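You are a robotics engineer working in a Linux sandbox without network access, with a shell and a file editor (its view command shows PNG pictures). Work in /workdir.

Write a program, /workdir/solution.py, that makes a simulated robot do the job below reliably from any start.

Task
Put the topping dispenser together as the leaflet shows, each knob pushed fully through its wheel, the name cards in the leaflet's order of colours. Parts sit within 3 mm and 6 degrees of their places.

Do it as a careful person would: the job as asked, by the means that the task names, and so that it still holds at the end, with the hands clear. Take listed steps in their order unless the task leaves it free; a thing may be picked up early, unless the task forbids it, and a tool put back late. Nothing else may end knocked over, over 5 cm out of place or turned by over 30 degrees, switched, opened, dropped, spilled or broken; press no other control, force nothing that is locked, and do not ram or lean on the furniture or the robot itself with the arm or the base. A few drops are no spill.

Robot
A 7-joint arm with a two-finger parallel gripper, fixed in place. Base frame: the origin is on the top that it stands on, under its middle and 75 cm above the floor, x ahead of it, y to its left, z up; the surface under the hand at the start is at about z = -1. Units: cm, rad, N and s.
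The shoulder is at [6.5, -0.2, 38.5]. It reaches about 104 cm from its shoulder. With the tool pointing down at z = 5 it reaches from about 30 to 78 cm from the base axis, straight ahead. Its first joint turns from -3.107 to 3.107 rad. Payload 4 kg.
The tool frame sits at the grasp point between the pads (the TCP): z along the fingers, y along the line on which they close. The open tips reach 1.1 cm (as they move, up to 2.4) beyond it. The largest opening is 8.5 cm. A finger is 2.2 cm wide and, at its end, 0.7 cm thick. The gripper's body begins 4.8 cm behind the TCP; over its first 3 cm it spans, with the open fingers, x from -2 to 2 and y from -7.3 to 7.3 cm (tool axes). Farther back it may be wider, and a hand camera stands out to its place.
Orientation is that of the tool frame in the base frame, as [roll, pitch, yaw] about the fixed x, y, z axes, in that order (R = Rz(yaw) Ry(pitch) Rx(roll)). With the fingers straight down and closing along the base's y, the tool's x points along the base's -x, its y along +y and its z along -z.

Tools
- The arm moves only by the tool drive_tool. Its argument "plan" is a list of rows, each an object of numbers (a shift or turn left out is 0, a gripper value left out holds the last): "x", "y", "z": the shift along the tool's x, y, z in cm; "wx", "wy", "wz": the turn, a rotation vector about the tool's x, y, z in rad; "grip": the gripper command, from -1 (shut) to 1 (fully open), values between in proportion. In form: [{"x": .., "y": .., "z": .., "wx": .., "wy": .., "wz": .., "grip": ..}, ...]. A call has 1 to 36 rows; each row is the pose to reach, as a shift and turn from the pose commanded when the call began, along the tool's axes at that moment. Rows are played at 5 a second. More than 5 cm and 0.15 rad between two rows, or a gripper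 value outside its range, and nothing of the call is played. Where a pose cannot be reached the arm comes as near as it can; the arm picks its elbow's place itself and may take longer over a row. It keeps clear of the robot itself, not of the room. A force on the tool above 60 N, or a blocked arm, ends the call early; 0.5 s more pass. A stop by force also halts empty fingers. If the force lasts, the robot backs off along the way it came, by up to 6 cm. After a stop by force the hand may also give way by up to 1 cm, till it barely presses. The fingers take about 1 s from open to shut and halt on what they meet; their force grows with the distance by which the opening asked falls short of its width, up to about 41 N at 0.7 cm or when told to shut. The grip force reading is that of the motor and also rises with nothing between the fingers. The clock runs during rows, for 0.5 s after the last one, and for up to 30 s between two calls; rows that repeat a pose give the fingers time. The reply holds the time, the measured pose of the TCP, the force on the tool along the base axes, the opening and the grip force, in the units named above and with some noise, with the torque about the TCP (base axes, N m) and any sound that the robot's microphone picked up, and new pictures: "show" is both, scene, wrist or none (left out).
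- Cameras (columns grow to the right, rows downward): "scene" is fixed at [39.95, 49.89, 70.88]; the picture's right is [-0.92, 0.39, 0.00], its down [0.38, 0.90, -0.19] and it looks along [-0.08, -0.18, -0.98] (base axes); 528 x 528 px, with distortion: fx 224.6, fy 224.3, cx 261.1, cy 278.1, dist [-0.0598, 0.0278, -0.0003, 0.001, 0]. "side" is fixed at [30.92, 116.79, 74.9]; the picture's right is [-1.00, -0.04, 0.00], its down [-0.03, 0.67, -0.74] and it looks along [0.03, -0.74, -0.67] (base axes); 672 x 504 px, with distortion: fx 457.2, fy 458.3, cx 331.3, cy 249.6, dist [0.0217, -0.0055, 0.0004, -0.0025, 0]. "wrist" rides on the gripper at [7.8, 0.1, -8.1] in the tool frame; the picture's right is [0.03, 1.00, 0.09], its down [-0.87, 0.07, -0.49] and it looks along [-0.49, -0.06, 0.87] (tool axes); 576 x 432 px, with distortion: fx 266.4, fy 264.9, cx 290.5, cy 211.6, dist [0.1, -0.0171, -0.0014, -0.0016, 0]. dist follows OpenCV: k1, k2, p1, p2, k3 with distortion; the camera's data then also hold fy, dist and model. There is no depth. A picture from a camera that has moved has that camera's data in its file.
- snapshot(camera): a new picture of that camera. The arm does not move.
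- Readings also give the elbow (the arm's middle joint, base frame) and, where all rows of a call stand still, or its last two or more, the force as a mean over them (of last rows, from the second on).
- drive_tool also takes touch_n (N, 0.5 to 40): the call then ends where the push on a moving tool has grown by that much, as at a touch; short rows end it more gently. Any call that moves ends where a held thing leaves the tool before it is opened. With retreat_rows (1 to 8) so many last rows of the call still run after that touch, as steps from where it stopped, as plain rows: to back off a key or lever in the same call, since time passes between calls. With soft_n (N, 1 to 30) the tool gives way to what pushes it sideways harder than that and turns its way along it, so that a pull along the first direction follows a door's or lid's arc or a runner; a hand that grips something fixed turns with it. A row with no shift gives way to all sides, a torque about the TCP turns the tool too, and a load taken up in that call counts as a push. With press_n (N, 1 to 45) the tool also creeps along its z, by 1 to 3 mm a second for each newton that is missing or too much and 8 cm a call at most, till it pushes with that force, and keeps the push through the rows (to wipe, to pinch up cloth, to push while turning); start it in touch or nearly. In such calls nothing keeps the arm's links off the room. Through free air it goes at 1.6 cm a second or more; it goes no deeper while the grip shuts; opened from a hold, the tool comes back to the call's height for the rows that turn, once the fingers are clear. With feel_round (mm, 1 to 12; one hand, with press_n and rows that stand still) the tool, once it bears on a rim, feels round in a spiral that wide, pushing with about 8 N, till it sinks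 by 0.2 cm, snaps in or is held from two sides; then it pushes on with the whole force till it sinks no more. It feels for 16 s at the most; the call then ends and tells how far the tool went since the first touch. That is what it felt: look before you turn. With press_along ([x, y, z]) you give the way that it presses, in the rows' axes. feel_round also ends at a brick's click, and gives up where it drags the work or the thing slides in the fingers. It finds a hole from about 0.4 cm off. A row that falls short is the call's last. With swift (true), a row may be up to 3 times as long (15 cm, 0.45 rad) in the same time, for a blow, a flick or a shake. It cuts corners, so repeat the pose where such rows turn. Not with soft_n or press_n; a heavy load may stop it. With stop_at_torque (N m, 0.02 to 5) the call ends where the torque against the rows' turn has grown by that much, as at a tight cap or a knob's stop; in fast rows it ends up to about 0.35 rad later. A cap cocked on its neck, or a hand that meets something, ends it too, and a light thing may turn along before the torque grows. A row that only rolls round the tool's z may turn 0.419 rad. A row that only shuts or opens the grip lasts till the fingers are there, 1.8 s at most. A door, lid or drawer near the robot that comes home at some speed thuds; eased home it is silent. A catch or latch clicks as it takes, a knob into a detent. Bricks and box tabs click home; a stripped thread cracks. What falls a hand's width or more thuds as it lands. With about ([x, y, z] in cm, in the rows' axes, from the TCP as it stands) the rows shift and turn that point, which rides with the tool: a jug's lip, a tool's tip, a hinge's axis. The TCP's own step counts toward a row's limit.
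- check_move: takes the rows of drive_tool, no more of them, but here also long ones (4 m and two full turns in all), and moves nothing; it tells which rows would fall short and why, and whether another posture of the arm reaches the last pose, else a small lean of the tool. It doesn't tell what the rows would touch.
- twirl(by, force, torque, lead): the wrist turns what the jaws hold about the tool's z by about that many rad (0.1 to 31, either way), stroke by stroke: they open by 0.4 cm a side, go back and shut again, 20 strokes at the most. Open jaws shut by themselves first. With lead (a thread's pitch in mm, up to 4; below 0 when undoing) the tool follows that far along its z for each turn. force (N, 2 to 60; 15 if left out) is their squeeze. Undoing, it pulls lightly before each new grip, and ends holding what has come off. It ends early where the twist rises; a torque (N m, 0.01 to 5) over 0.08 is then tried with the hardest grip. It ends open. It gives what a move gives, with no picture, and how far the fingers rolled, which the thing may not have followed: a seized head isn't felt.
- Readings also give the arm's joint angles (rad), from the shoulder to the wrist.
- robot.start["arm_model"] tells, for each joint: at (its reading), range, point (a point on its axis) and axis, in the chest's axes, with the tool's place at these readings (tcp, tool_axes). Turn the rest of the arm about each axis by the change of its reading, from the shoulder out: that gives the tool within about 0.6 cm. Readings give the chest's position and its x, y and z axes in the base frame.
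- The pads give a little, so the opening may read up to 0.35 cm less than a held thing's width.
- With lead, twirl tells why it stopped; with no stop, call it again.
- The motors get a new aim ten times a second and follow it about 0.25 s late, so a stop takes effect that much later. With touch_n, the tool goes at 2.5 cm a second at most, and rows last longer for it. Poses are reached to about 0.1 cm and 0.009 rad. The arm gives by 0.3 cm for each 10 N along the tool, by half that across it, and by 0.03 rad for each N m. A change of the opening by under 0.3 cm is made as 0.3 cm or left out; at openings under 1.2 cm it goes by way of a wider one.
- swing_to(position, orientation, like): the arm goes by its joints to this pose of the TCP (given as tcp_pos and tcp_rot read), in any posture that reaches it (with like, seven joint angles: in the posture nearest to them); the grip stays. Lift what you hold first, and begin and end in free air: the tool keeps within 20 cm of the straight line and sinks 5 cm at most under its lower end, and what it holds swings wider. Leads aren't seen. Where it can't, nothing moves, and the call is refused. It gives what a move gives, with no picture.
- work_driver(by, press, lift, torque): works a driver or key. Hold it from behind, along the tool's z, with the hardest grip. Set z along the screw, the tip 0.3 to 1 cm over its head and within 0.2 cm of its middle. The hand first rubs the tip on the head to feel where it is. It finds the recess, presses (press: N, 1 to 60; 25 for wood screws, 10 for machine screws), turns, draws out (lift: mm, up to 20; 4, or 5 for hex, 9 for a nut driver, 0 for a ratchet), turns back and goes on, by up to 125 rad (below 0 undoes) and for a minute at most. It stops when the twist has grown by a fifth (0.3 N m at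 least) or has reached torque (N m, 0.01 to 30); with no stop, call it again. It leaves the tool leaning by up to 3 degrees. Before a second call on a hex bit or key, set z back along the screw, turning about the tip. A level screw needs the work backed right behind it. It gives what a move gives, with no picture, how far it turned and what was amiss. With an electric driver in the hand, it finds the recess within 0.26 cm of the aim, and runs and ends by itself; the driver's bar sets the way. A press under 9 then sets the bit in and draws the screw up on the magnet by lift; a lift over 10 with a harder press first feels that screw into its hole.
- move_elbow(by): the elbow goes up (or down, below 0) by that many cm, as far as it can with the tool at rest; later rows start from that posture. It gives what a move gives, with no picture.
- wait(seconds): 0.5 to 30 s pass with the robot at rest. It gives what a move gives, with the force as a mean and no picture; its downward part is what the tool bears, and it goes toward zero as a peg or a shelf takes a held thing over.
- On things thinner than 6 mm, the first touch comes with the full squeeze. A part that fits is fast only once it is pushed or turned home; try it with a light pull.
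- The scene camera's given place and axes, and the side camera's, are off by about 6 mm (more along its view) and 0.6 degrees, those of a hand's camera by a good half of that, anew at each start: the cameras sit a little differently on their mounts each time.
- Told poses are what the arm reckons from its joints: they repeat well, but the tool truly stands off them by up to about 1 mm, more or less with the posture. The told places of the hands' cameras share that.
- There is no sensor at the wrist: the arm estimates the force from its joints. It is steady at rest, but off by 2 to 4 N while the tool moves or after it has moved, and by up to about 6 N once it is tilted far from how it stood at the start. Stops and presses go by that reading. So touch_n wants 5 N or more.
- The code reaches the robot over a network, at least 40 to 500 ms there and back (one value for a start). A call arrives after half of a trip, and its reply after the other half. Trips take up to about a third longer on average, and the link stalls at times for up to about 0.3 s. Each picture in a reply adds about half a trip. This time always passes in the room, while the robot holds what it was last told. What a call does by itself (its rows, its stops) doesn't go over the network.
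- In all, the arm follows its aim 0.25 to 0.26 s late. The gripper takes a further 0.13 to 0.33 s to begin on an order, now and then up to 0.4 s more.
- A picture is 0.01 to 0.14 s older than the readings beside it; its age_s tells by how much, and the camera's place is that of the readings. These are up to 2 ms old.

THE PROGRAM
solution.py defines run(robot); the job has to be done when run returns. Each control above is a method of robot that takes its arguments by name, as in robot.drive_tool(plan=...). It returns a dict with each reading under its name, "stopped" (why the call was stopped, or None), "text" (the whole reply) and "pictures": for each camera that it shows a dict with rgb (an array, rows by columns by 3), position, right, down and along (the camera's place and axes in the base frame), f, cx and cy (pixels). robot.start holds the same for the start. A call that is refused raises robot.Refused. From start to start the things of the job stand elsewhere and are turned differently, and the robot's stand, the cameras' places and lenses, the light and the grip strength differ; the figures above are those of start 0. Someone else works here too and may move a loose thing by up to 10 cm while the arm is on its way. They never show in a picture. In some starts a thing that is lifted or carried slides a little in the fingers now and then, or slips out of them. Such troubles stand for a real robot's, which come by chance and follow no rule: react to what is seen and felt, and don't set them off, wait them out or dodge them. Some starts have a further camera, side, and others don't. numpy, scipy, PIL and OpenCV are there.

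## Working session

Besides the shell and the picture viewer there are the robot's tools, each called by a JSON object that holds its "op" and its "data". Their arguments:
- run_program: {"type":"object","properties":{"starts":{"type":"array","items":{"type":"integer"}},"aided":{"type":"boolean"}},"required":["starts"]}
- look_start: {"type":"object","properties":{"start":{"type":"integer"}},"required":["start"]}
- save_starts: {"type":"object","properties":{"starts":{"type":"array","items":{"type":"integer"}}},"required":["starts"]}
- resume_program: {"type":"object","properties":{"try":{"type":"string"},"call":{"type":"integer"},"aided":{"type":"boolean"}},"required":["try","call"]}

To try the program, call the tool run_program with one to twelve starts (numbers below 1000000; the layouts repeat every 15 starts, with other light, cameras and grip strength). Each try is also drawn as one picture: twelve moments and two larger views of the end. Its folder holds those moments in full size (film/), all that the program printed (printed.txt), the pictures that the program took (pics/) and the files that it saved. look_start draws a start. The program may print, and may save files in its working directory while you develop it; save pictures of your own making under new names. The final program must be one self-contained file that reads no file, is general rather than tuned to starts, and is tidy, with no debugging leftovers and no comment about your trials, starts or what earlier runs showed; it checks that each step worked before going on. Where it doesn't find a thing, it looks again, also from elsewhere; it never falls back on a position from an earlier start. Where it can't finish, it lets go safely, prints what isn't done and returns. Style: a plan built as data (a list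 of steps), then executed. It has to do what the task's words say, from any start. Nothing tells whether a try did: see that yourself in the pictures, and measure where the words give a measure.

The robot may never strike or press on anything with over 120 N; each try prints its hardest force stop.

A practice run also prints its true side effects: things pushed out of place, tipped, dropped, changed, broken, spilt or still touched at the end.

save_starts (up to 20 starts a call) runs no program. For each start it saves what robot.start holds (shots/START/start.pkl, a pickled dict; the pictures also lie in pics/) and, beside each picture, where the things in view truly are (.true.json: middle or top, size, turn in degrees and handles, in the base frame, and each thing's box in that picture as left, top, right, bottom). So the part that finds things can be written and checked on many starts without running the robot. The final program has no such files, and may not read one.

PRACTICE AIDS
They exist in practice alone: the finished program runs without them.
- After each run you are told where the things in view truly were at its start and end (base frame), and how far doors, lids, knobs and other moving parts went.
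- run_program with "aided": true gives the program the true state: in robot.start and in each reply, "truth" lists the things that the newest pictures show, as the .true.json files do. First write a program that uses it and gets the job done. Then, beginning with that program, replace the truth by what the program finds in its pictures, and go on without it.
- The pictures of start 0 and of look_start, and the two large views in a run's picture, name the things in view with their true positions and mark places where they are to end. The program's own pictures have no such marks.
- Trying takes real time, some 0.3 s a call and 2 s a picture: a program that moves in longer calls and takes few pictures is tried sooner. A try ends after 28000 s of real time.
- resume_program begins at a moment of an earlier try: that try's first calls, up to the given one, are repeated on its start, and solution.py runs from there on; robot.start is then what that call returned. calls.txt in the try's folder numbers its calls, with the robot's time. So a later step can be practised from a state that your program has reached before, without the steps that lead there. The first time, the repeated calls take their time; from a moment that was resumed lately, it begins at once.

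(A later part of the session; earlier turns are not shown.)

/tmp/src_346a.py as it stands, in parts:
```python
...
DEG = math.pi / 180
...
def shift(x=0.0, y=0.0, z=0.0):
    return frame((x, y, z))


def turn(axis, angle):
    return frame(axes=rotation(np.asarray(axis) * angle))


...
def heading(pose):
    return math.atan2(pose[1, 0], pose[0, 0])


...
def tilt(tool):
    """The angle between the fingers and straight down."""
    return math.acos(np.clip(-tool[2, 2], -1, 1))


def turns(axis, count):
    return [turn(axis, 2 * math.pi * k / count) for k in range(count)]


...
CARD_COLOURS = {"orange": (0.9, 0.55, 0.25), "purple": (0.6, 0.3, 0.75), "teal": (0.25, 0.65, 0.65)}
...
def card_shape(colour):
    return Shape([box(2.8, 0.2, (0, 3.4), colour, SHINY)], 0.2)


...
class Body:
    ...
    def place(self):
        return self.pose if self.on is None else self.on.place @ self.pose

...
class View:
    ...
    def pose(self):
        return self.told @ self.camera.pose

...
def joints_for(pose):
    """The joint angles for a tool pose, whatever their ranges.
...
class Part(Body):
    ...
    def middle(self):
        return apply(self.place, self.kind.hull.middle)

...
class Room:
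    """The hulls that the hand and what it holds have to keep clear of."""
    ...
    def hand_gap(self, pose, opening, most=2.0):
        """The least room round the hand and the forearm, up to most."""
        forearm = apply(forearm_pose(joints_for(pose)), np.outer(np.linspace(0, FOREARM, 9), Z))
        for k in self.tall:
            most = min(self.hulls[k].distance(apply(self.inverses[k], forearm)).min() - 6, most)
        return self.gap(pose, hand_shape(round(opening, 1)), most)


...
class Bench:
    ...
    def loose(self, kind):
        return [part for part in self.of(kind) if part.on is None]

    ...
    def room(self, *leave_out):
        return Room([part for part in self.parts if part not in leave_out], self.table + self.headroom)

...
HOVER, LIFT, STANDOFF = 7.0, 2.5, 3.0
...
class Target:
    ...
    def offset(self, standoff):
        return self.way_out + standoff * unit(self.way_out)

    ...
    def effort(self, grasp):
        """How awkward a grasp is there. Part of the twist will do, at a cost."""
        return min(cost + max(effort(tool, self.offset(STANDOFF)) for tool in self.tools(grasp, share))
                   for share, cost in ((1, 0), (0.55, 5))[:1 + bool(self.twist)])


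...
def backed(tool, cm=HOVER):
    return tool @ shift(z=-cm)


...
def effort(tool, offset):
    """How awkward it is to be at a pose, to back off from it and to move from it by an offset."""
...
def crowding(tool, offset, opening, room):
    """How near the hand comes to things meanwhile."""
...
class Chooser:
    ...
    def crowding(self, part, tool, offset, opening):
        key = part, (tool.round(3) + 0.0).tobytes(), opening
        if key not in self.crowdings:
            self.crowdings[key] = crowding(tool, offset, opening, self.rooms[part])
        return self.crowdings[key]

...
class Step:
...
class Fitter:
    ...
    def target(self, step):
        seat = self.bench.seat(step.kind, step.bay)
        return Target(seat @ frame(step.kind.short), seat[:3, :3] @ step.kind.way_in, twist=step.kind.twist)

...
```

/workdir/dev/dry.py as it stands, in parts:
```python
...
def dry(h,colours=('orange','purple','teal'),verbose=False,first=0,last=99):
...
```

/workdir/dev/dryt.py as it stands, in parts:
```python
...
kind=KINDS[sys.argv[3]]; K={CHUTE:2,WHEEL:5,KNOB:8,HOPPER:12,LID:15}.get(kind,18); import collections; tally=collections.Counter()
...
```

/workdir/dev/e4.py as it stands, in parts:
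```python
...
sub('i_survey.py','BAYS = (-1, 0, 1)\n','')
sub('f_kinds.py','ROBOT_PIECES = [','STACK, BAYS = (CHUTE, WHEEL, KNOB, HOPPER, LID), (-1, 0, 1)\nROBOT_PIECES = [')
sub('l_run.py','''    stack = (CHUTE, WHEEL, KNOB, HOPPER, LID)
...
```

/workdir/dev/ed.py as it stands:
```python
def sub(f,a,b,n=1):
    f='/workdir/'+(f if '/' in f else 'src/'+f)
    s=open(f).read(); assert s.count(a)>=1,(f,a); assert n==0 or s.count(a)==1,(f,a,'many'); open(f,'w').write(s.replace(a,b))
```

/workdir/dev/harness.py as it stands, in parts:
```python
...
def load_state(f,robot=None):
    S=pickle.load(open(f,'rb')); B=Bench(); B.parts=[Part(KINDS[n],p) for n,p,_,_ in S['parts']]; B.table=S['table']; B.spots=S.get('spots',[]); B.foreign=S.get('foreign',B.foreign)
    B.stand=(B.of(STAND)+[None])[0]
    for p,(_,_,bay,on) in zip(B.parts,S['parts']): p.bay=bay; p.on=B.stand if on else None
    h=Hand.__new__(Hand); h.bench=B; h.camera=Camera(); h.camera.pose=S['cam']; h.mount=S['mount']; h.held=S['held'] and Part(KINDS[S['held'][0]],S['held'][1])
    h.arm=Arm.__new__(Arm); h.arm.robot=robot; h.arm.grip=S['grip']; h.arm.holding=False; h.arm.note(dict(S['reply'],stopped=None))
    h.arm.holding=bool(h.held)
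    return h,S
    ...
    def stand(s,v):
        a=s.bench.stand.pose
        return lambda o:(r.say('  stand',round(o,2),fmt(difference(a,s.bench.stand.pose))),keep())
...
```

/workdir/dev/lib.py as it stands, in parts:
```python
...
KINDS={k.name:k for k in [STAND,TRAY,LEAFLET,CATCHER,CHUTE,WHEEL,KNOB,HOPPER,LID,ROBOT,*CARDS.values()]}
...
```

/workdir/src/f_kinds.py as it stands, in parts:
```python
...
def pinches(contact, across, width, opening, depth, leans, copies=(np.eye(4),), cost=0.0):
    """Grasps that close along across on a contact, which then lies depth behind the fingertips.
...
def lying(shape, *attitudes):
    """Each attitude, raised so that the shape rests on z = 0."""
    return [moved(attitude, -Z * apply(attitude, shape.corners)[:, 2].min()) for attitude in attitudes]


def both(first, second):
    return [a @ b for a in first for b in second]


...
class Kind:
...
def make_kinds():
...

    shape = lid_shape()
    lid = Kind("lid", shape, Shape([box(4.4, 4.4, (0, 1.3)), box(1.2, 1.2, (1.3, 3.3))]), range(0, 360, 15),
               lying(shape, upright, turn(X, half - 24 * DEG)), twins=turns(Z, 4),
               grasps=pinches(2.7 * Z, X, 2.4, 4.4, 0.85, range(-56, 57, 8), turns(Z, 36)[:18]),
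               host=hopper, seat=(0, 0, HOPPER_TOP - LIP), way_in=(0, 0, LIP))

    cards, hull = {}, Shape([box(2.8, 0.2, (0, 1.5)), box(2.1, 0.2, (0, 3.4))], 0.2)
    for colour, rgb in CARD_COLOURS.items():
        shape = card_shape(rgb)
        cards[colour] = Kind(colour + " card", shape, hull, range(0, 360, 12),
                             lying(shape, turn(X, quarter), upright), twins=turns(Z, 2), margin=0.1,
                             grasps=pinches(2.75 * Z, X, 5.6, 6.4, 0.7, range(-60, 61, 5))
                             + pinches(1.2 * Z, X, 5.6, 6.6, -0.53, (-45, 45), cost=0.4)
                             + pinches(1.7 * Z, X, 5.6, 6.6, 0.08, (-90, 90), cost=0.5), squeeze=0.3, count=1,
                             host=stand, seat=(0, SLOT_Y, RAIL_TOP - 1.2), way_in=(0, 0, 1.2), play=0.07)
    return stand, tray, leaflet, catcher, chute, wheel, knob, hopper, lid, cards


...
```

```bash
cd /workdir; cat src/e_arm.py src/c_parts.py; sed -n 55,118p src/b_shape.py
```

```text
# ----------------------------------------------------------------------------------------------
# The arm
# ----------------------------------------------------------------------------------------------

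SHOULDER = np.array([6.0, 0.0, 38.5])
UPPER_ARM, FOREARM, WRIST_TO_TCP = 42.1, 31.4, 30.95
FULL_OPENING = 8.5
POINTING_DOWN = turn(X, math.pi)


class Trouble(Exception):
    """Something didn't go as planned: at a spot, or else at the hand."""

    def __init__(self, what, spot=None):
        super().__init__(what)
        self.spot = spot


def clamp(value, low, high):
    return max(low, min(value, high))


def joints_for(pose):
    """The joint angles for a tool pose, whatever their ranges.

    The elbow is up, but where the wrist is nearly straight it leans sideways with the tool.
    """
    out = pose[:3, 3] - WRIST_TO_TCP * pose[:3, 2] - SHOULDER
    stretch = np.linalg.norm(out)
    elbow = math.acos(clamp((stretch ** 2 - UPPER_ARM ** 2 - FOREARM ** 2) / (2 * UPPER_ARM * FOREARM), -1, 1))
    rise = math.atan2(FOREARM * math.sin(elbow), UPPER_ARM + FOREARM * math.cos(elbow))
    line = rotation(Z * math.atan2(out[1], out[0])) @ rotation(Y * math.acos(out[2] / stretch))
    down, aside, ahead = pose[:3, 2] @ line
    straightness = clamp((0.55 + elbow - rise - math.atan2(down, ahead)) / 0.35, 0, 1)
    upper = line @ rotation(Z * straightness * clamp(math.atan2(aside, down), -0.5, 0.5)) @ rotation(-Y * rise)
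    wrist = rotation(-Y * elbow) @ upper.T @ pose[:3, :3] * (-1, -1, 1)
    return np.r_[ball_angles(upper, math.atan2(out[1], out[0])), elbow, ball_angles(wrist, 0)] * (1, 1, -1, 1, -1, 1, -1)


def ball_angles(axes, near):
    """The turns about z, y and z that make up a rotation, with the first of them nearest to an angle."""
    first = near + wrapped(math.atan2(axes[1, 2], axes[0, 2]) - near, math.pi)
    rest = rotation(-Z * first) @ axes
    return first, math.atan2(rest[0, 2], rest[2, 2]), math.atan2(rest[1, 0], rest[1, 1])


def forearm_pose(joints):
    base, lift, twist, elbow = joints[:4]
    return frame(SHOULDER) @ turn(Z, base) @ turn(Y, lift) @ turn(Z, -twist) @ shift(z=UPPER_ARM) @ turn(Y, elbow)


def pose_for(joints):
    roll, bend, spin = joints[4:]
    return (forearm_pose(joints) @ shift(z=FOREARM) @ turn(Z, -roll) @ turn(Y, bend) @ turn(Z, math.pi - spin)
            @ shift(z=WRIST_TO_TCP))


def strain(joints):
    """How near a posture is to the ends of the joints' ranges; infinite beyond them."""
    base, lift, twist, elbow, roll, bend, spin = joints
    if not (abs(base) < 2.7 and abs(twist) < 1.1 and 0.25 < elbow < 2.49 and abs(roll) < (1.5 if bend > 0.2 else 0.4)
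            and bend < 1.97 and abs(spin) < 2.93 and UPPER_ARM * math.sin(lift) + FOREARM * math.sin(lift + elbow) > 14):
        return math.inf
    return (max(abs(spin) - 2.4, 0) * 2 + max(0.5 - elbow, 0) * 2 + max(elbow - 2.35, 0) * 4
            + max(bend - 1.75, 0) * 3 + abs(twist))


def steps_between(pose, goal, longest):
    """Poses along the straight way to a goal, no further apart than a row may be."""
    step = difference(pose, goal)
    count = math.ceil(max(np.linalg.norm(step[:3]) / longest, np.linalg.norm(step[3:]) / 0.14, 1))
    return [nudged(pose, step * (k + 1) / count) for k in range(count)]


def nearest_on(way, pose):
    """The pose on a way that is nearest to a pose."""
    weights, feet = np.array([1, 1, 1, 100, 100, 100]), []
    for start, end in zip(way, way[1:]):
        step = difference(start, end)
        share = difference(start, pose) @ (weights * step) / (step @ (weights * step) + 1e-9)
        feet.append(nudged(start, clamp(share, 0, 1) * step))
    return min(feet, key=lambda foot: difference(foot, pose) ** 2 @ weights, default=pose)


def sweep(start, joints, goal, count=None):
    """Pairs of a pose and its joint angles along the way to a goal on which all joints move evenly."""
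    change, error = joints_for(goal) - joints, difference(pose_for(joints), start)
    count = count or math.ceil(np.abs(change) @ (14, 14, 10, 10, 6, 6, 3) + 0.01)
    return [(nudged(pose_for(joints + share * change), (1 - share) * error), joints + share * change)
            for share in np.linspace(0, 1, count + 1)[1:]]


class Arm:
    def __init__(self, robot):
        self.robot, self.grip, self.holding = robot, 1.0, False
        self.note(robot.start)

    def note(self, reply, way=()):
        """Takes in a reply. The aim is the pose last commanded: the way's end, or where on it the tool stopped."""
        self.pose = frame(reply["tcp_pos"], Rotation.from_euler("xyz", reply["tcp_rot"]).as_matrix())
        self.opening, self.joints = reply["gripper_width"], np.array(reply["joint angles"])
        self.stopped, self.reply = reply["stopped"], reply
        self.aim = self.pose if not way else nearest_on(way, self.pose) if self.stopped else way[-1]
        if "out of reach" in reply["text"] or apart(self.aim, self.pose)[0] > 1.5:
            self.aim = self.pose
        if self.holding and self.opening < (self.grip + 1) / 2 * FULL_OPENING + 0.1:
            self.holding = False
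            raise Trouble("it slipped out of the fingers")

    def sync(self):
        """In free air the tool is at its aim: corrects an aim that was misjudged at a stop."""
        if apart(self.aim, self.pose)[0] > 0.12:
            self.aim = self.pose

    def follow(self, way, longest=4.5, rest=0, **options):
        """Drives through the poses of a way and rests for some rows. False if it was stopped."""
        poses = [self.aim]
        for goal in way:
            poses += steps_between(poses[-1], goal, longest)
        poses = poses[1:] + poses[-1:] * rest
        while poses:
            rows = [difference(self.aim, pose) for pose in poses[:36]]
            rows = list(itertools.takewhile(lambda row: np.linalg.norm(row[3:]) < 2.9, rows))
            plan = [dict(zip(("x", "y", "z", "wx", "wy", "wz"), map(float, row)), grip=self.grip) for row in rows]
            try:
                self.note(self.robot.drive_tool(plan=plan, **options), [self.aim, *poses[:len(rows)]])
            except self.robot.Refused as refusal:
                raise Trouble(f"a move was refused ({refusal})") from refusal
            (cm, rad), poses = apart(self.pose, poses[len(rows) - 1]), poses[len(rows):]
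            if self.stopped or cm > 1.5 or rad > 0.1:
                return False
            poses = steps_between(self.aim, poses[0], longest) + poses[1:] if poses else []
        return True

    def set_opening(self, cm):
        self.grip, self.holding = float(clamp(2 * cm / FULL_OPENING - 1, -1, 1)), False
        self.note(self.robot.drive_tool(plan=[dict(grip=self.grip)] * 2), [self.aim] * 2)

    def close_on(self, width, squeeze):
        self.set_opening(width - squeeze)
        self.holding = max(width - squeeze, width - 0.6, 0) + 0.1 < self.opening < width + 0.3

    def swing(self, goal):
        """Goes to a pose with all joints moving evenly. False if it was stopped."""
        count = math.ceil(abs(joints_for(goal)[0] - self.joints[0]) / 1.2 + 0.01)
        for pose, joints in sweep(self.pose, self.joints, goal, count):
            try:
                reply = self.robot.swing_to(position=pose[:3, 3].tolist(), like=joints.tolist(),
                                            orientation=Rotation.from_matrix(pose[:3, :3]).as_euler("xyz").tolist())
                self.note(reply, [pose])
            except self.robot.Refused:
                self.follow([between for between, _ in sweep(self.pose, self.joints, pose)])
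            if self.stopped or apart(self.pose, pose)[0] > 1.5:
                return False
        return True

    def cross(self, way):
        """Goes to the end of a way, in the usual posture. What is held is carried gently. False if it was stopped."""
        if self.holding and not self.follow(way, 3.5, rest=1) and self.stopped:
            return False
        return self.swing(way[-1])

# ----------------------------------------------------------------------------------------------
# The things of the job. Each stands on z = 0 of its own frame, or has its axis along y.
# In the stand's frame the origin is under the middle hole and the front is towards -y.
# ----------------------------------------------------------------------------------------------

TABLE, TINT = np.array([0.66, 0.78, 0.68]), np.array([0.38, 0.49, 0.48])
BLACK, DARK, GREY = (0.07, 0.07, 0.07), (0.29, 0.29, 0.31), (0.73, 0.76, 0.75)
STEEL, WHITE, GLASS = (0.82, 0.82, 0.85), (0.9, 0.89, 0.88), (0.56, 0.65, 0.7)
RED, BLUE = (0.75, 0.2, 0.15), (0.42, 0.57, 0.75)
CARD_COLOURS = {"orange": (0.9, 0.55, 0.25), "purple": (0.6, 0.3, 0.75), "teal": (0.25, 0.65, 0.65)}

PITCH, STAND_FLOOR, STAND_TOP, RAIL_TOP, SLOT_Y = 10.5, 0.55, 8.6, 7.78, -6.39
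CHUTE_TOP, SPIGOT, AXLE_HEIGHT = 6.6, 1.6, 5.1
HOPPER_TOP, COLLAR_DEPTH, LIP = 11.5, 0.7, 0.8
KNOB_TIP, KNOB_SHOULDER, KNOB_HEAD = 4.35, -1.35, -3.38
CARD_NAME = np.array([[(x, 0, z) for x in np.linspace(-2.2, 2.2, 30)] for z in (2.0, 2.15, 2.3)])
LEAFLET_PAGE = shift(z=0.48) @ turn(X, 60 * DEG)
LEAFLET_STRIPS = [(4.9, 2.05, 0), (10.5, 2.05, 0), (16.2, 2.05, 0)]


def stand_shape():
    def strip(y, z, half_gap, *look):
        return mirrored([box((PITCH + half_gap, 17), y, z, *look), box((half_gap, PITCH - half_gap), y, z, *look)], X)

    top, rail, slot, inside = (7.76, STAND_TOP), (6.3, RAIL_TOP), (SLOT_Y - 0.26, SLOT_Y + 0.26), (STAND_FLOOR, 7.76)
    return Shape([box(17, (-7.12, 4.57), (0.08, STAND_FLOOR), BLACK), box(15.2, (3.2, 4.57), inside, DARK)]
                 + mirrored([box((15.2, 17), (-5.45, 4.57), inside, DARK)], X)
                 + [box(17, (1.7, 4.57), top, DARK), box(17, (-4.49, -1.7), top, DARK)] + strip(1.7, top, 2.2, DARK)
                 + [box(17, (-7.12, slot[0]), rail, STEEL, SHINY), box(17, (slot[1], -4.49), rail, STEEL, SHINY),
                    box(17, slot, (6.3, 6.4), BLACK)] + strip(slot, rail, 2.88, STEEL, SHINY)
                 + [box(15.1, (-4.4, 3.1), (4.4, 4.5), (0.12, 0.12, 0.12), VAGUE)], 0.5)


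def catcher_shape():
    sides = [box(14.2, (5.3, 5.6), (0, 1.6), WHITE), box((14.55, 14.85), 4.95, (0, 1.6), WHITE)]
    return Shape([prism(rounded(14.8, 5.55, 0.8), 2, (0, 0.25), WHITE)] + mirrored(sides[:1], Y)
                 + mirrored(sides[1:], X), 0.6)


def chute_shape():
    walls = (SPIGOT, CHUTE_TOP)
    cheek = prism([(2.42, 3), (2.42, 6.3), (1.5, 6.3), (0.86, 5.4), (0.86, 3)], 1, (2.0, 2.5), GREY)
    hole = prism(polygon(0.56, 12) + (0, AXLE_HEIGHT), 1, (2.8, 2.81), DARK)
    return Shape(mirrored([box((2.5, 2.8), 2.8, walls, GREY)], X) + mirrored([cheek], X, Y)
                 + mirrored([box(2.5, (2.5, 2.8), walls, GREY), box(0.86, (2.0, 2.5), (3, 4.24), GREY), hole], Y)
                 + [box(2.5, 2.5, (SPIGOT, 1.9), GREY), box(2.5, 2.5, (1.9, 2), (0.28, 0.29, 0.28)),
                    box(1.7, 1.2, (2, 2.01), BLACK), prism(rounded(2.1, 1.6, 0.5), 2, (0.01, SPIGOT), GREY),
                    prism(rounded(2.1, 1.6, 0.5), 2, (0, 0.01), DARK)], 0.3, gloom=0.75)


def wheel_shape():
    return Shape([prism(polygon(0.84, 12), 1, 2.4, RED), prism(polygon(0.52, 6), 1, 2.41, BLACK)]
                 + turned([box((0.7, 2.3), 1.85, 0.11, RED)], Y, 6), 0.3)


def knob_shape():
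    shaft = [(polygon(0.5, 6), KNOB_SHOULDER), (polygon(0.5, 6), KNOB_TIP - 0.7), (polygon(0.23, 6), KNOB_TIP)]
    return Shape([prism(polygon(1.62, 24), 1, (-4.35, -2.4), (0.17, 0.17, 0.17)), loft(1, shaft, STEEL, SHINY),
                  prism(polygon(0.68, 12), 1, (-2.4, KNOB_SHOULDER), (0.17, 0.17, 0.17))], 0.2)


def hopper_shape():
    funnel = [([(-3.23, 3.23), (3.23, 3.23), (2.4, 2.4), (-2.4, 2.4)], 1.15),
              ([(-4.3, 4.3), (4.3, 4.3), (4, 4), (-4, 4)], 3.5)]
    return Shape(turned([loft(2, funnel, finish=CLEAR), box(4.0, (4.0, 4.3), (3.5, HOPPER_TOP - 0.03), finish=CLEAR),
                         box(3.9, (4.0, 4.3), (HOPPER_TOP - 0.02, HOPPER_TOP), GLASS),
                         box(3.23, (2.9, 3.23), (0, COLLAR_DEPTH), BLACK),
                         box(3.23, (2.4, 3.23), (COLLAR_DEPTH, 1.14), BLACK)], Z, 4), 0.4)


def lid_shape():
    lip = [(itertools.product(span(half), span(half)), z) for half, z in ((3.75, 0), (3.9, 0.35), (3.9, 0.87))]
    return Shape([prism(rounded(4.4, 4.4, 0.57), 2, (0.87, 1.25), (0.36, 0.36, 0.38), SHINY), loft(2, lip, DARK),
                  prism(polygon(0.75, 8), 2, (1.25, 1.9), DARK), prism(polygon(1.15, 12), 2, (1.9, 3.02), DARK),
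                  prism(polygon(1.03, 16), 2, (3.02, 3.44), STEEL, SHINY)], 0.3)


def card_shape(colour):
    return Shape([box(2.8, 0.2, (0, 3.4), colour, SHINY)], 0.2)


def tray_shape():
    return Shape([box(11.5, (-12.2, -1), (0, 0.6), BLUE), box(11.5, 1, (0, 1.7), BLUE),
                  box(10.5, (-4.9, -4), (0.6, 1.8), BLUE)], 0.8)


def on_leaflet(pieces):
    return [piece.placed(LEAFLET_PAGE) for piece in pieces]


def leaflet_shape(x=20.7, y=(0, 30.2)):
    return Shape(on_leaflet([box(x, y, (-0.2, 0), WHITE, SHINY), box((1.3, 19.7), (3.1, 8), (0, 0.01), DARK)]), 0.8)


def tip_reach(opening):
    """How far the fingertips stand beyond the TCP."""
    return 1.1 + math.sqrt(32.66 - (opening / 2 - 0.62) ** 2) - math.sqrt(32.66 - (4.25 - 0.62) ** 2)


def fingers(opening):
    tip, half = tip_reach(opening), opening / 2
    pad = [(x * side, tip - z) for side in (-1, 1) for x, z in ((1.1, 3.75), (1.1, 0.45), (0.65, 0))]
    back = [(half + 0.65, tip - 0.4), (half + 1.35, tip - 1.1), (half + 1.35, tip - 4), (half + 0.65, tip - 4)]
    link = [(half - 0.1, tip - 3.8), (half + 1.4, tip - 3.8), (half + 3.1, tip - 4.6), (6.3 + half / 4.25, -7.5),
            (6.3 + half / 4.25, -9.5), (0.3, -9.5)]
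    return mirrored([prism(pad, 1, (half, half + 0.65), (0.2, 0.2, 0.2)), prism(back, 0, 1.1, finish=VAGUE),
                     prism(link, 0, 2, finish=VAGUE)], Y) + [box(2, 4, (-11, -4.8), finish=VAGUE)]


@functools.lru_cache(maxsize=None)
def finger_shape(opening):
    return Shape(fingers(opening), 0.25)


@functools.lru_cache(maxsize=None)
def hand_shape(opening):
    """The fingers, the gripper's body, its cameras and the wrist."""
    return Shape([Piece(piece.corners) for piece in fingers(opening)]
                 + [prism(polygon(4.0, 8), 2, (-16, -8.8)), prism(polygon(5.0, 8), 2, (-35, -16)),
                    box((3, 10.3), 1.8, (-12.5, -8.3)), box((3.5, 8), 4.6, (-17.5, -14.3)),
                    box((-5.6, -2.9), 2, (-12.6, -8.3))], 1.2)
    return [piece.placed(pose) for pose in turns(axis, count) for piece in pieces]


def mirrored(pieces, *axes):
    for axis in axes:
        pieces = pieces + [piece.placed(frame(axes=np.eye(3) - 2 * np.outer(axis, axis))) for piece in pieces]
    return pieces


class Shape:
    """Pieces, with points along their edges. Faces that look inwards get the share gloom of the light."""

    def __init__(self, pieces, spacing=1.0, gloom=1.0):
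        self.pieces, self.gloom = pieces, gloom
        self.corners = np.vstack([piece.corners for piece in pieces])
        self.low, self.high = self.corners.min(0), self.corners.max(0)
        self.middle, self.radius = (self.low + self.high) / 2, np.linalg.norm(self.high - self.low) / 2
        self.planes = np.vstack([piece.planes for piece in pieces]).astype(np.float32)
        self.first = np.cumsum([0] + [len(piece.planes) for piece in pieces[:-1]])
        self.colours = np.array([piece.colour for piece in pieces])
        self.finishes = np.array([piece.finish for piece in pieces])
        points, tangents = [np.zeros((0, 3))], [np.zeros((0, 3))]
        for a, b in (edge for piece in pieces if piece.finish != VAGUE for edge in piece.edges()):
            count = int(np.linalg.norm(b - a) / spacing + 0.75)
            points.append(a + np.outer((np.arange(count) + 0.5) / max(count, 1), b - a))
            tangents.append(np.tile(unit(b - a), (count, 1)))
        points = np.vstack(points)
        keep = self.distance(points) > -0.02
        self.points, self.tangents = points[keep], np.vstack(tangents)[keep]
        self.skin = np.vstack([self.points, self.corners])

    def distance(self, points):
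        """A lower bound of each point's distance from the shape, below 0 inside it."""
        heights = self.planes[:, :3] @ points.astype(np.float32).T + self.planes[:, 3:]
        return np.maximum.reduceat(heights, self.first).min(0)

    def surface(self, count):
        """Points strewn evenly over the shape, with their normals and colours."""
        points = np.random.default_rng(0).uniform(self.low - 0.1, self.high + 0.1, (100 * count, 3))
        points = points[np.abs(self.distance(points) - 0.05) < 0.05][:count]
        heights = self.planes[:, :3] @ points.T + self.planes[:, 3:]
        distances = np.maximum.reduceat(heights, self.first)
        normals = self.planes[(heights == distances.min(0)).argmax(0), :3]
        return points - 0.05 * normals, normals, self.colours[distances.argmin(0)]

    def gap(self, other, pose, most):
        """The room between this shape and another at a pose in its frame, up to most."""
        for shape, points in ((self, apply(pose, other.skin)), (other, apply(inverse(pose), self.skin))):
            near = ((points > shape.low - most) & (points < shape.high + most)).all(1)
            most = shape.distance(points[near]).min(initial=most)
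        return most

    def cast(self, origin, rays):
        """For each ray the range of its first solid hit, the piece and plane there, and that of a clear hit."""
        rate = self.planes[:, :3] @ rays.astype(np.float32).T + np.float32(1e-9)
        reach = -(self.planes[:, :3] @ origin + self.planes[:, 3]).astype(np.float32)[:, None] / rate
        entries = np.where(rate < 0, reach, -np.inf)
        enter = np.maximum.reduceat(entries, self.first)
        leave = np.minimum.reduceat(np.where(rate > 0, reach, np.inf), self.first)
        ranges = np.where((enter < leave) & (enter > 0), enter, np.inf)
        veil = ranges[self.finishes == CLEAR].min(0, initial=np.inf)
        ranges[self.finishes == CLEAR] = np.inf
        nearest = ranges.min(0)
        return nearest, ranges.argmin(0), self.planes[(entries == nearest).argmax(0)], veil
```

```bash
cd /workdir/dev; cat dryc.py dryt.py; python - <<'E'
from harness import *
import time
for run,n,name in [('041_start0',1003,'orange card'),('041_start0',1061,'purple card'),('041_start0',1143,'teal card'),('041_start7',1386,'orange card'),('041_start8',917,'purple card'),('041_start8',985,'teal card'),('041_start7',1420,'purple card')]:
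    h,S=load_state(f'/workdir/runs/{run}/mine/again{n}.pkl'); B=h.bench; p=B.loose(KINDS[name])[-1]; room=B.room(p)
    print(run,n,p.middle.round(2),p.pose[2,:3].round(3),round(B.table,2))
    for g in p.kind.grasps[-8:] if abs(p.pose[2,2])<.5 else p.kind.grasps[10:40:3]:
        t=p.place@g.pose; e=effort(t,LIFT*Z)
        if tilt(t)<1.1:
            gs={q.kind.name:round(min(Room([q],-99).hand_gap(backed(t,c),g.opening) for c in (0,2.5,7)),2) for q in B.parts if q is not p}
            print('   tilt',round(tilt(t)/DEG),'eff',round(e,1),'floor',round(Room([B.parts[0]],B.table).hand_gap(t,g.opening),2),{k:v for k,v in gs.items() if v<.3},joints_for(t).round(1) if e==math.inf else '')
E
```

```text
from dry import *
for a in sys.argv[1:]:
    h,S=load_state(f'/tmp/mine/t{a}.pkl'); h.bench.far_bays_first=ORDER; k=S['k']; t=time.time(); print(a,*dry(h,verbose=True,first=k,last=min(x for x in (5,8,11,15,18,19) if x>k)),round(time.time()-t),flush=True)
"""a part of a kind lies tipped somewhere on its way"""
from dry import *
seed=int(sys.argv[1]); rng=np.random.default_rng(seed); runs=sorted(glob.glob('/workdir/runs/03[89]*/mine/step0.pkl')+glob.glob('/workdir/runs/04*/mine/step0.pkl')); t0=time.time(); n=0
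kind=KINDS[sys.argv[3]]; K={CHUTE:2,WHEEL:5,KNOB:8,HOPPER:12,LID:15}.get(kind,18); import collections; tally=collections.Counter()
os.makedirs('/tmp/mine',exist_ok=True); os.chdir('/tmp')
while time.time()-t0<float(sys.argv[2]):
    f=runs[rng.integers(len(runs))]; h,S=load_state(f); B=h.bench; k=K+rng.integers(3)*(K<18); plan=make_plan(S['colours'],B.far_bays_first)
    for st in plan[:k]:
        if st.bay is not None:
            p=B.loose(st.kind)[rng.integers(len(B.loose(st.kind)))]; B.parts.remove(p); p.pose=B.seat(st.kind,st.bay); B.add(p,st.bay)
    p=B.loose(kind)[0]; B.parts.remove(p); a,b=p.middle,B.seat(kind,plan[k].bay)[:3,3]
    while True:
        spot=a+(b-a)*rng.random()**2+rng.normal(0,7,3); j=rng.integers(1 if K not in (8,18) else 0,len(kind.rests)); r=kind.rests[j]; r=moved(r,-apply(r,kind.shape.middle)*(1,1,0))
        p.pose=frame((*spot[:2],B.table))@turn(Z,rng.random()*6.283)@r
        if Room(B.parts,-99).gap(p.pose,kind.hull)>-0.2 and cdist([spot[:2]],B.spots[:,:2]).min()<1.5: break
    B.parts.append(p); n+=1; h.arm.pose=h.arm.aim=within_reach(frame((*spot[:2],40))@turn(Z,math.atan2(spot[1],spot[0]))@POINTING_DOWN); h.arm.joints=joints_for(h.arm.pose)
    h.arm.reply=dict(h.arm.reply,tcp_pos=h.arm.pose[:3,3],tcp_rot=Rotation.from_matrix(h.arm.pose[:3,:3]).as_euler('xyz'),**{'joint angles':h.arm.joints}); save_state(h,f't{seed}_{n}',k=k); t=time.time()
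    B.far_bays_first=ORDER; o=dry(h,first=k,last=K+(3 if K<18 else 1)); bad=any(x[:4] in('FAIL','LOOP') for x in o); tally['bad' if bad else len(o)]+=1
    if bad: print(f'{seed}_{n}',f.split('/')[3],k,j,p.middle.round(),*o,round(time.time()-t),flush=True)
print(tally)
041_start0 1003 [36.2  36.51 -0.95] [-0.002  1.    -0.001] -1.13
   tilt 45 eff 2.9 floor 0.22 {'stand': np.float32(-4.3), 'crumb catcher': np.float32(-0.67), 'chute': np.float32(-1.97), 'wheel': np.float32(-1.6)} 
   tilt 45 eff 4.3 floor 0.22 {'stand': np.float32(-4.37), 'crumb catcher': np.float32(-1.26), 'chute': np.float32(-1.97), 'wheel': np.float32(-1.6)} 
   tilt 0 eff 0.0 floor 0.33 {'stand': np.float32(-0.33), 'crumb catcher': np.float32(0.09)} 
   tilt 0 eff 0.7 floor 0.33 {'stand': np.float32(-0.33), 'crumb catcher': np.float32(0.09)} 
041_start0 1061 [25.36 50.89 -0.84] [-0.005  1.    -0.   ] -1.13
   tilt 45 eff inf floor 0.31 {'tray': np.float32(-0.32)} [ 1.5  1.6  0.   0.5  0.5  1.7 -2.5]
   tilt 45 eff inf floor 0.31 {'tray': np.float32(-0.32)} [1.5 1.6 0.  0.5 0.5 1.7 0.6]
   tilt 0 eff 0.0 floor 0.42 {'tray': np.float32(0.07)} 
   tilt 0 eff 0.0 floor 0.42 {'tray': np.float32(0.07)} 
041_start0 1143 [30.68 50.49 -0.92] [-0.01   1.     0.005] -1.13
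   tilt 45 eff 2.3 floor 0.22 {'stand': np.float32(-1.89), 'tray': np.float32(-0.05)} 
   tilt 45 eff 3.7 floor 0.22 {'stand': np.float32(-1.89), 'tray': np.float32(-0.05)} 
   tilt 1 eff 0.0 floor 0.32 {'stand': np.float32(-1.63), 'tray': np.float32(0.15)} 
   tilt 1 eff 0.0 floor 0.32 {'stand': np.float32(-1.63), 'tray': np.float32(0.15)} 
041_start7 1386 [40.93  1.76 -0.74] [ 0.002  1.    -0.009] -0.91
   tilt 46 eff 2.9 floor 0.2 {} 
   tilt 46 eff 3.4 floor 0.2 {} 
   tilt 1 eff 0.0 floor 0.31 {'stand': np.float32(-0.32)} 
   tilt 1 eff 0.0 floor 0.31 {'stand': np.float32(-0.32)} 
041_start8 917 [29.6  63.48  0.03] [-0.003  1.     0.006] -0.19
   tilt 45 eff inf floor 0.26 {'tray': np.float32(-0.11), 'lid': np.float32(0.02)} [ 0.9  1.8  0.   0.  -0.6  1.9  2.2]
   tilt 45 eff inf floor 0.26 {'tray': np.float32(-0.11), 'lid': np.float32(0.02)} [ 0.9  1.8  0.   0.  -0.6  1.9 -0.9]
   tilt 0 eff 0.0 floor 0.36 {} 
   tilt 0 eff 0.0 floor 0.36 {} 
041_start8 985 [33.79 35.46 -0.04] [ 0.004  1.    -0.002] -0.19
   tilt 45 eff 2.5 floor 0.18 {'stand': np.float32(-1.84), 'crumb catcher': np.float32(-0.48)} 
   tilt 45 eff 3.3 floor 0.18 {'stand': np.float32(-1.84), 'crumb catcher': np.float32(-0.48)} 
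   tilt 0 eff 0.0 floor 0.29 {'stand': np.float32(-1.54), 'crumb catcher': np.float32(-0.42)} 
   tilt 0 eff 0.0 floor 0.29 {'stand': np.float32(-1.54), 'crumb catcher': np.float32(-0.42)} 
041_start7 1420 [33.48 39.38  1.24] [-0.002  0.005  1.   ] -0.91
   tilt 35 eff inf floor 2.0 {'stand': np.float32(-2.12)} [ 1.7  1.1  0.5  2.  -0.9 -0.1  2.6]
   tilt 30 eff 1.4 floor 2.0 {'stand': np.float32(-2.08)} 
   tilt 20 eff 0.8 floor 2.0 {'stand': np.float32(-2.07)} 
   tilt 15 eff 0.5 floor 2.0 {'stand': np.float32(-1.96)} 
   tilt 5 eff 0.1 floor 2.0 {'stand': np.float32(-1.83)} 
   tilt 0 eff 0.0 floor 2.0 {'stand': np.float32(-1.55)} 
   tilt 10 eff 0.4 floor 2.0 {'stand': np.float32(-1.53)} 
   tilt 15 eff 0.2 floor 2.0 {'stand': np.float32(-1.3)} 
   tilt 25 eff 1.1 floor 2.0 {'stand': np.float32(-1.2)} 
   tilt 30 eff 1.2 floor 2.0 {'stand': np.float32(-1.2)} 
```

```bash
cd /workdir/dev; cp -r ../src /tmp/src_bak8; cat ed.py dry.py; python - <<'E'
from ed import *
sub('f_kinds.py','''    for colour, rgb in CARD_COLOURS.items():
        shape = card_shape(rgb)
        cards[colour] = Kind(colour + " card", shape, hull, range(0, 360, 12),
                             lying(shape, turn(X, quarter), upright), twins=turns(Z, 2), margin=0.1,
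                             grasps=pinches(2.75 * Z, X, 5.6, 6.4, 0.7, range(-60, 61, 5))
                             + pinches(1.2 * Z, X, 5.6, 6.6, -0.53, (-45, 45), cost=0.4)
                             + pinches(1.7 * Z, X, 5.6, 6.6, 0.08, (-90, 90), cost=0.5), squeeze=0.3, count=1,
''','''    faces = both(turns(Z, 2), [shift(z=1.7) @ turn(X, quarter)])
    grasps = (pinches(2.75 * Z, X, 5.6, 6.4, 0.7, range(-60, 61, 5))
              + pinches(1.2 * Z, X, 5.6, 6.6, -0.53, (-45, 45), cost=0.4)
              + pinches(2.9 * Z, Y, 0.4, 2.0, 0.5, (-20, 0, 20), cost=1.0))
    for (lean, depth), off in itertools.product(((0, 0.08), (25, -0.21), (-25, -0.21)), (0, 0.9, -0.9)):
        cost = 0.5 + abs(off) + abs(lean) / 50
        grasps += (pinches(off * Y, X, 5.6, 6.4, depth, [lean], faces, cost)
                   + pinches(2 * off * X, Y, 3.4, 4.2, depth, [lean], faces, cost))
    for colour, rgb in CARD_COLOURS.items():
        shape = card_shape(rgb)
        cards[colour] = Kind(colour + " card", shape, hull, range(0, 360, 12), lying(shape, turn(X, quarter), upright),
                             twins=turns(Z, 2), margin=0.1, grasps=grasps, squeeze=0.3, count=1,
''')
E
python - <<'E'
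from dry import *
import time
for run,n,name in [('041_start0',1003,'orange card'),('041_start0',1061,'purple card'),('041_start0',1143,'teal card'),('041_start7',1386,'orange card'),('041_start8',917,'purple card'),('041_start8',985,'teal card'),('041_start7',1420,'purple card')]:
    h,S=load_state(f'/workdir/runs/{run}/mine/again{n}.pkl'); h.held=None; h.arm.holding=False; k=18+['orange card','purple card','teal card'].index(name); t=time.time()
    print(run,n,*dry(h,first=k,last=k+1),round(time.time()-t),flush=True)
E
```

```text
def sub(f,a,b,n=1):
    f='/workdir/'+(f if '/' in f else 'src/'+f)
    s=open(f).read(); assert s.count(a)>=1,(f,a); assert n==0 or s.count(a)==1,(f,a,'many'); open(f,'w').write(s.replace(a,b))
"""dry run of the choices"""
from harness import *
def dry(h,colours=('orange','purple','teal'),verbose=False,first=0,last=99):
    B=h.bench; F=Fitter(h); out=[]; arm=h.arm
    def goto(p): h.route(p); arm.pose=arm.aim=p; arm.joints=joints_for(p)
    def at(p): arm.pose=arm.aim=p; arm.joints=joints_for(p)
    def take(t):
        tool=t.part.place@t.grasp.pose; arm.opening=t.grasp.opening; goto(backed(tool)); B.parts.remove(t.part); t.part.pose=inverse(t.grasp.pose); h.held=t.part; arm.opening=t.grasp.width; at(moved(tool,LIFT*Z))
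        if verbose: out.append(f'{t.part.kind.name[:4]}{t.cost:.1f}')
    def put(pose,bay=None):
        p=h.held; tool=pose@inverse(p.pose); h.held=None; p.pose=pose; p.on=None; B.add(p,bay); at(backed(tool))
    def lay(pose): out.append('lay-'+h.held.kind.name); goto(moved(pose@inverse(h.held.pose),3*Z)); put(pose)
    F.take,F.lay_down=take,lay; F.bring=lambda st,tw,g:(goto(F.tool_for(st,tw,STANDOFF)),put(B.seat(st.kind,st.bay)@tw,st.bay)); F.insert=F.work_in=F.push_home=lambda *a:None; F.let_go=lambda *a:None; F.inspect=lambda *a:True; F.see_stand=h.look_at=lambda *a:None
    for st in make_plan(colours,B.far_bays_first)[first:last]:
        try:
            for _ in range(6):
                if F.advance(st): break
            else: out.append(f'LOOP {st}')
        except Trouble as t: out.append(f'FAIL {st} {t} {[p.middle[:2].round().tolist() for p in B.loose(st.kind)]}'); return out
    return out
if __name__=='__main__':
    for run in sys.argv[1:]:
        h,S=load_state(f'/workdir/runs/{run}/mine/step0.pkl'); t=time.time(); print(run,h.bench.stand.pose[:2,3].round(),round(heading(h.bench.stand.pose)/DEG),*dry(h,verbose=True),f'{time.time()-t:.0f}s',flush=True)
041_start0 1003 FAIL orange card (left) no grasp brings it there [[36.0, 37.0]] 3
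041_start0 1061 FAIL purple card (middle) no grasp brings it there [[25.0, 51.0]] 3
041_start0 1143 FAIL teal card (right) no grasp brings it there [[31.0, 50.0]] 4
041_start7 1386 FAIL orange card (left) no grasp brings it there [[41.0, 2.0]] 4
041_start8 917 FAIL purple card (middle) no grasp brings it there [[30.0, 63.0]] 2
041_start8 985 FAIL teal card (right) no grasp brings it there [[34.0, 35.0]] 4
041_start7 1420 lay-purple card 1
```

```bash
cd /workdir/dev; python - <<'E'
from dry import *
import time
for run,n,name in [('041_start0',1003,'orange card'),('041_start7',1386,'orange card'),('041_start8',917,'purple card')]:
    h,S=load_state(f'/workdir/runs/{run}/mine/again{n}.pkl'); B=h.bench; k=['orange card','purple card','teal card'].index(name); kind=KINDS[name]
    T=Fitter(h).target(Step(kind,k-1)); room=B.room(*B.loose(kind)); print(run,B.stand.pose[:3,3].round(),heading(B.stand.pose)/DEG)
    for g in kind.grasps[:54]:
        t=T.pose@g.pose; e=effort(t,T.offset(3)); c=crowding(t,T.offset(3),6.3,room); d=t[:3,2]@T.pose[:3,1]
        if c<math.inf or g.cost: print('  lean',round(math.asin(d)/DEG),g.cost,'eff',round(e,1),'crowd',round(c,1),joints_for(t).round(1), round(room.hand_gap(t,6.3),2))
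E
```

```text
041_start0 [27. 28. -1.] 101.25948084685896
  lean 25 0.0 eff 0.7 crowd 0.1 [ 0.5  0.9 -0.   1.8 -0.1  0.9 -0.2] 0.63
  lean 30 0.0 eff 1.1 crowd 0.1 [ 0.5  0.9  0.   1.7 -0.2  1.  -0.1] 0.55
  lean 35 0.0 eff 1.7 crowd 0.2 [ 0.4  1.   0.   1.6 -0.2  1.2 -0.1] 0.46
  lean 40 0.0 eff inf crowd 0.9 [ 0.4  1.1 -0.   1.5 -0.2  1.3  3. ] 0.12
  lean 40 0.0 eff 2.4 crowd 0.4 [ 0.4  1.1 -0.   1.5 -0.2  1.3 -0.1] 0.37
  lean 45 0.0 eff inf crowd 0.3 [ 0.4  1.1 -0.   1.4 -0.2  1.4  3. ] 0.42
  lean 45 0.0 eff 3.3 crowd 0.3 [ 0.4  1.1 -0.   1.4 -0.2  1.4 -0.1] 0.42
  lean 50 0.0 eff inf crowd 0.2 [ 0.4  1.2  0.   1.3 -0.2  1.5  3. ] 0.46
  lean 50 0.0 eff 4.3 crowd 0.2 [ 0.4  1.2  0.   1.3 -0.2  1.5 -0.1] 0.46
  lean 55 0.0 eff inf crowd 0.3 [ 0.4  1.3  0.   1.2 -0.2  1.6  3. ] 0.42
  lean 55 0.0 eff 5.7 crowd 0.3 [ 0.4  1.3  0.   1.2 -0.2  1.6 -0.1] 0.42
  lean 60 0.0 eff inf crowd 0.4 [ 0.4  1.3 -0.   1.1 -0.2  1.7  3. ] 0.38
  lean 60 0.0 eff inf crowd 0.4 [ 0.4  1.3 -0.   1.1 -0.2  1.7 -0.1] 0.38
  lean -45 0.4 eff inf crowd inf [ 1.5  1.4  0.4  2.8 -0.3 -1.3  2. ] -3.16
  lean -45 0.4 eff inf crowd inf [ 1.5  1.4  0.4  2.8 -0.3 -1.3 -1.2] -3.16
  lean 45 0.4 eff inf crowd inf [ 0.4  1.2 -0.   1.3 -0.2  1.4  3. ] -0.01
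  lean 45 0.4 eff 3.3 crowd inf [ 0.4  1.2 -0.   1.3 -0.2  1.4 -0.1] -0.01
041_start7 [32. 18. -1.] 81.08652250679272
  lean -15 0.0 eff inf crowd 0.4 [ 0.5  0.7  0.2  2.6 -0.  -0.3  2.7] 0.37
  lean -15 0.0 eff inf crowd 0.4 [ 0.5  0.7  0.2  2.6 -0.  -0.3 -0.5] 0.37
  lean -10 0.0 eff 1.4 crowd 0.1 [ 0.4  0.7  0.1  2.5 -0.  -0.2  2.7] 0.57
  lean -10 0.0 eff 0.8 crowd 0.1 [ 0.4  0.7  0.1  2.5 -0.  -0.2 -0.4] 0.57
  lean -5 0.0 eff 1.0 crowd 0.1 [ 0.3  0.7  0.1  2.4 -0.   0.   2.8] 0.55
  lean -5 0.0 eff 0.3 crowd 0.1 [ 0.3  0.7  0.1  2.4 -0.   0.  -0.4] 0.55
  lean 0 0.0 eff 0.8 crowd 0.1 [ 0.2  0.7  0.   2.3 -0.   0.2  2.8] 0.54
  lean 0 0.0 eff 0.0 crowd 0.1 [ 0.2  0.7  0.   2.3 -0.   0.2 -0.4] 0.54
  lean 5 0.0 eff 1.0 crowd 0.2 [ 0.2  0.7 -0.   2.2 -0.   0.3  2.8] 0.52
  lean 5 0.0 eff 0.1 crowd 0.2 [ 0.2  0.7 -0.   2.2 -0.   0.3 -0.3] 0.52
  lean 10 0.0 eff 1.1 crowd 0.1 [ 0.1  0.7 -0.   2.1 -0.1  0.5  2.9] 0.62
  lean 10 0.0 eff 0.1 crowd 0.1 [ 0.1  0.7 -0.   2.1 -0.1  0.5 -0.2] 0.62
  lean 15 0.0 eff inf crowd 0.0 [ 0.1  0.8  0.   2.1 -0.1  0.6  3. ] 0.65
  lean 15 0.0 eff 0.2 crowd 0.0 [ 0.1  0.8  0.   2.1 -0.1  0.6 -0.2] 0.65
  lean 20 0.0 eff inf crowd 0.0 [ 0.1  0.8  0.   2.  -0.1  0.7  3. ] 0.65
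  lean 20 0.0 eff 0.4 crowd 0.0 [ 0.1  0.8  0.   2.  -0.1  0.7 -0.1] 0.65
  lean 25 0.0 eff inf crowd 0.1 [ 0.1  0.8 -0.   1.9 -0.1  0.8  3. ] 0.63
  lean 25 0.0 eff 0.7 crowd 0.1 [ 0.1  0.8 -0.   1.9 -0.1  0.8 -0.1] 0.63
  lean 30 0.0 eff inf crowd 0.1 [ 0.1  0.9 -0.   1.8 -0.1  1.   3. ] 0.55
  lean 30 0.0 eff 1.1 crowd 0.1 [ 0.1  0.9 -0.   1.8 -0.1  1.  -0.1] 0.55
  lean 35 0.0 eff inf crowd 0.2 [ 0.1  1.  -0.   1.7 -0.1  1.1  3. ] 0.46
  lean 35 0.0 eff 1.7 crowd 0.2 [ 0.1  1.  -0.   1.7 -0.1  1.1 -0.1] 0.46
  lean 40 0.0 eff inf crowd 0.4 [ 0.1  1.  -0.   1.6 -0.1  1.2  3. ] 0.37
  lean 40 0.0 eff 2.4 crowd 0.4 [ 0.1  1.  -0.   1.6 -0.1  1.2 -0.1] 0.37
  lean 45 0.0 eff inf crowd 0.3 [ 0.1  1.1  0.   1.5 -0.2  1.3  3. ] 0.42
  lean 45 0.0 eff 3.3 crowd 0.3 [ 0.1  1.1  0.   1.5 -0.2  1.3 -0.1] 0.42
  lean 50 0.0 eff inf crowd 0.2 [ 0.   1.1 -0.   1.4 -0.2  1.4  3. ] 0.46
  lean 50 0.0 eff 4.3 crowd 0.2 [ 0.   1.1 -0.   1.4 -0.2  1.4 -0.1] 0.46
  lean 55 0.0 eff inf crowd 0.3 [ 0.   1.2 -0.   1.3 -0.2  1.5  3. ] 0.42
  lean 55 0.0 eff 5.4 crowd 0.3 [ 0.   1.2 -0.   1.3 -0.2  1.5 -0.1] 0.42
  lean 60 0.0 eff inf crowd 0.4 [ 0.   1.3 -0.   1.3 -0.2  1.6  3. ] 0.38
  lean 60 0.0 eff 7.0 crowd 0.4 [ 0.   1.3 -0.   1.3 -0.2  1.6 -0.1] 0.38
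  lean -45 0.4 eff inf crowd inf [ 1.2  1.6  0.4  2.9 -0.4 -1.5  1.8] -1.63
  lean -45 0.4 eff inf crowd inf [ 1.2  1.6  0.4  2.9 -0.4 -1.5 -1.4] -1.63
  lean 45 0.4 eff inf crowd inf [ 0.   1.1 -0.   1.5 -0.1  1.3  3. ] -0.01
  lean 45 0.4 eff 3.3 crowd inf [ 0.   1.1 -0.   1.5 -0.1  1.3 -0.1] -0.01
041_start8 [24. 26. -0.] 113.61607039134644
  lean 25 0.0 eff 0.7 crowd 0.5 [ 0.7  0.9  0.   1.7 -0.2  1.  -0.2] 0.29
  lean 30 0.0 eff 1.1 crowd 0.7 [ 0.7  0.9  0.   1.6 -0.2  1.1 -0.2] 0.23
  lean 35 0.0 eff 1.7 crowd 0.5 [ 0.7  1.  -0.   1.5 -0.2  1.2 -0.2] 0.3
  lean 40 0.0 eff 2.4 crowd 0.4 [ 0.7  1.1  0.   1.4 -0.2  1.3 -0.2] 0.37
  lean 45 0.0 eff inf crowd 0.3 [ 0.7  1.1 -0.   1.3 -0.2  1.5  3. ] 0.42
  lean 45 0.0 eff 3.2 crowd 0.3 [ 0.7  1.1 -0.   1.3 -0.2  1.5 -0.2] 0.42
  lean 50 0.0 eff inf crowd 0.2 [ 0.7  1.2 -0.   1.2 -0.2  1.6  3. ] 0.46
  lean 50 0.0 eff 4.4 crowd 0.2 [ 0.7  1.2 -0.   1.2 -0.2  1.6 -0.2] 0.46
  lean 55 0.0 eff inf crowd 0.3 [ 0.7  1.3 -0.   1.1 -0.2  1.7  3. ] 0.42
  lean 55 0.0 eff 5.9 crowd 0.3 [ 0.7  1.3 -0.   1.1 -0.2  1.7 -0.2] 0.42
  lean 60 0.0 eff inf crowd 0.4 [ 0.7  1.4  0.   1.  -0.2  1.8  3. ] 0.38
  lean 60 0.0 eff inf crowd 0.4 [ 0.7  1.4  0.   1.  -0.2  1.8 -0.2] 0.38
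  lean -45 0.4 eff inf crowd inf [ 1.8  1.2  0.5  2.7 -0.3 -1.   2.1] -3.42
  lean -45 0.4 eff inf crowd inf [ 1.8  1.2  0.5  2.7 -0.3 -1.  -1.1] -3.42
  lean 45 0.4 eff inf crowd inf [ 0.7  1.2 -0.   1.3 -0.2  1.5  3. ] -0.03
  lean 45 0.4 eff 3.2 crowd inf [ 0.7  1.2 -0.   1.3 -0.2  1.5 -0.2] -0.03
```

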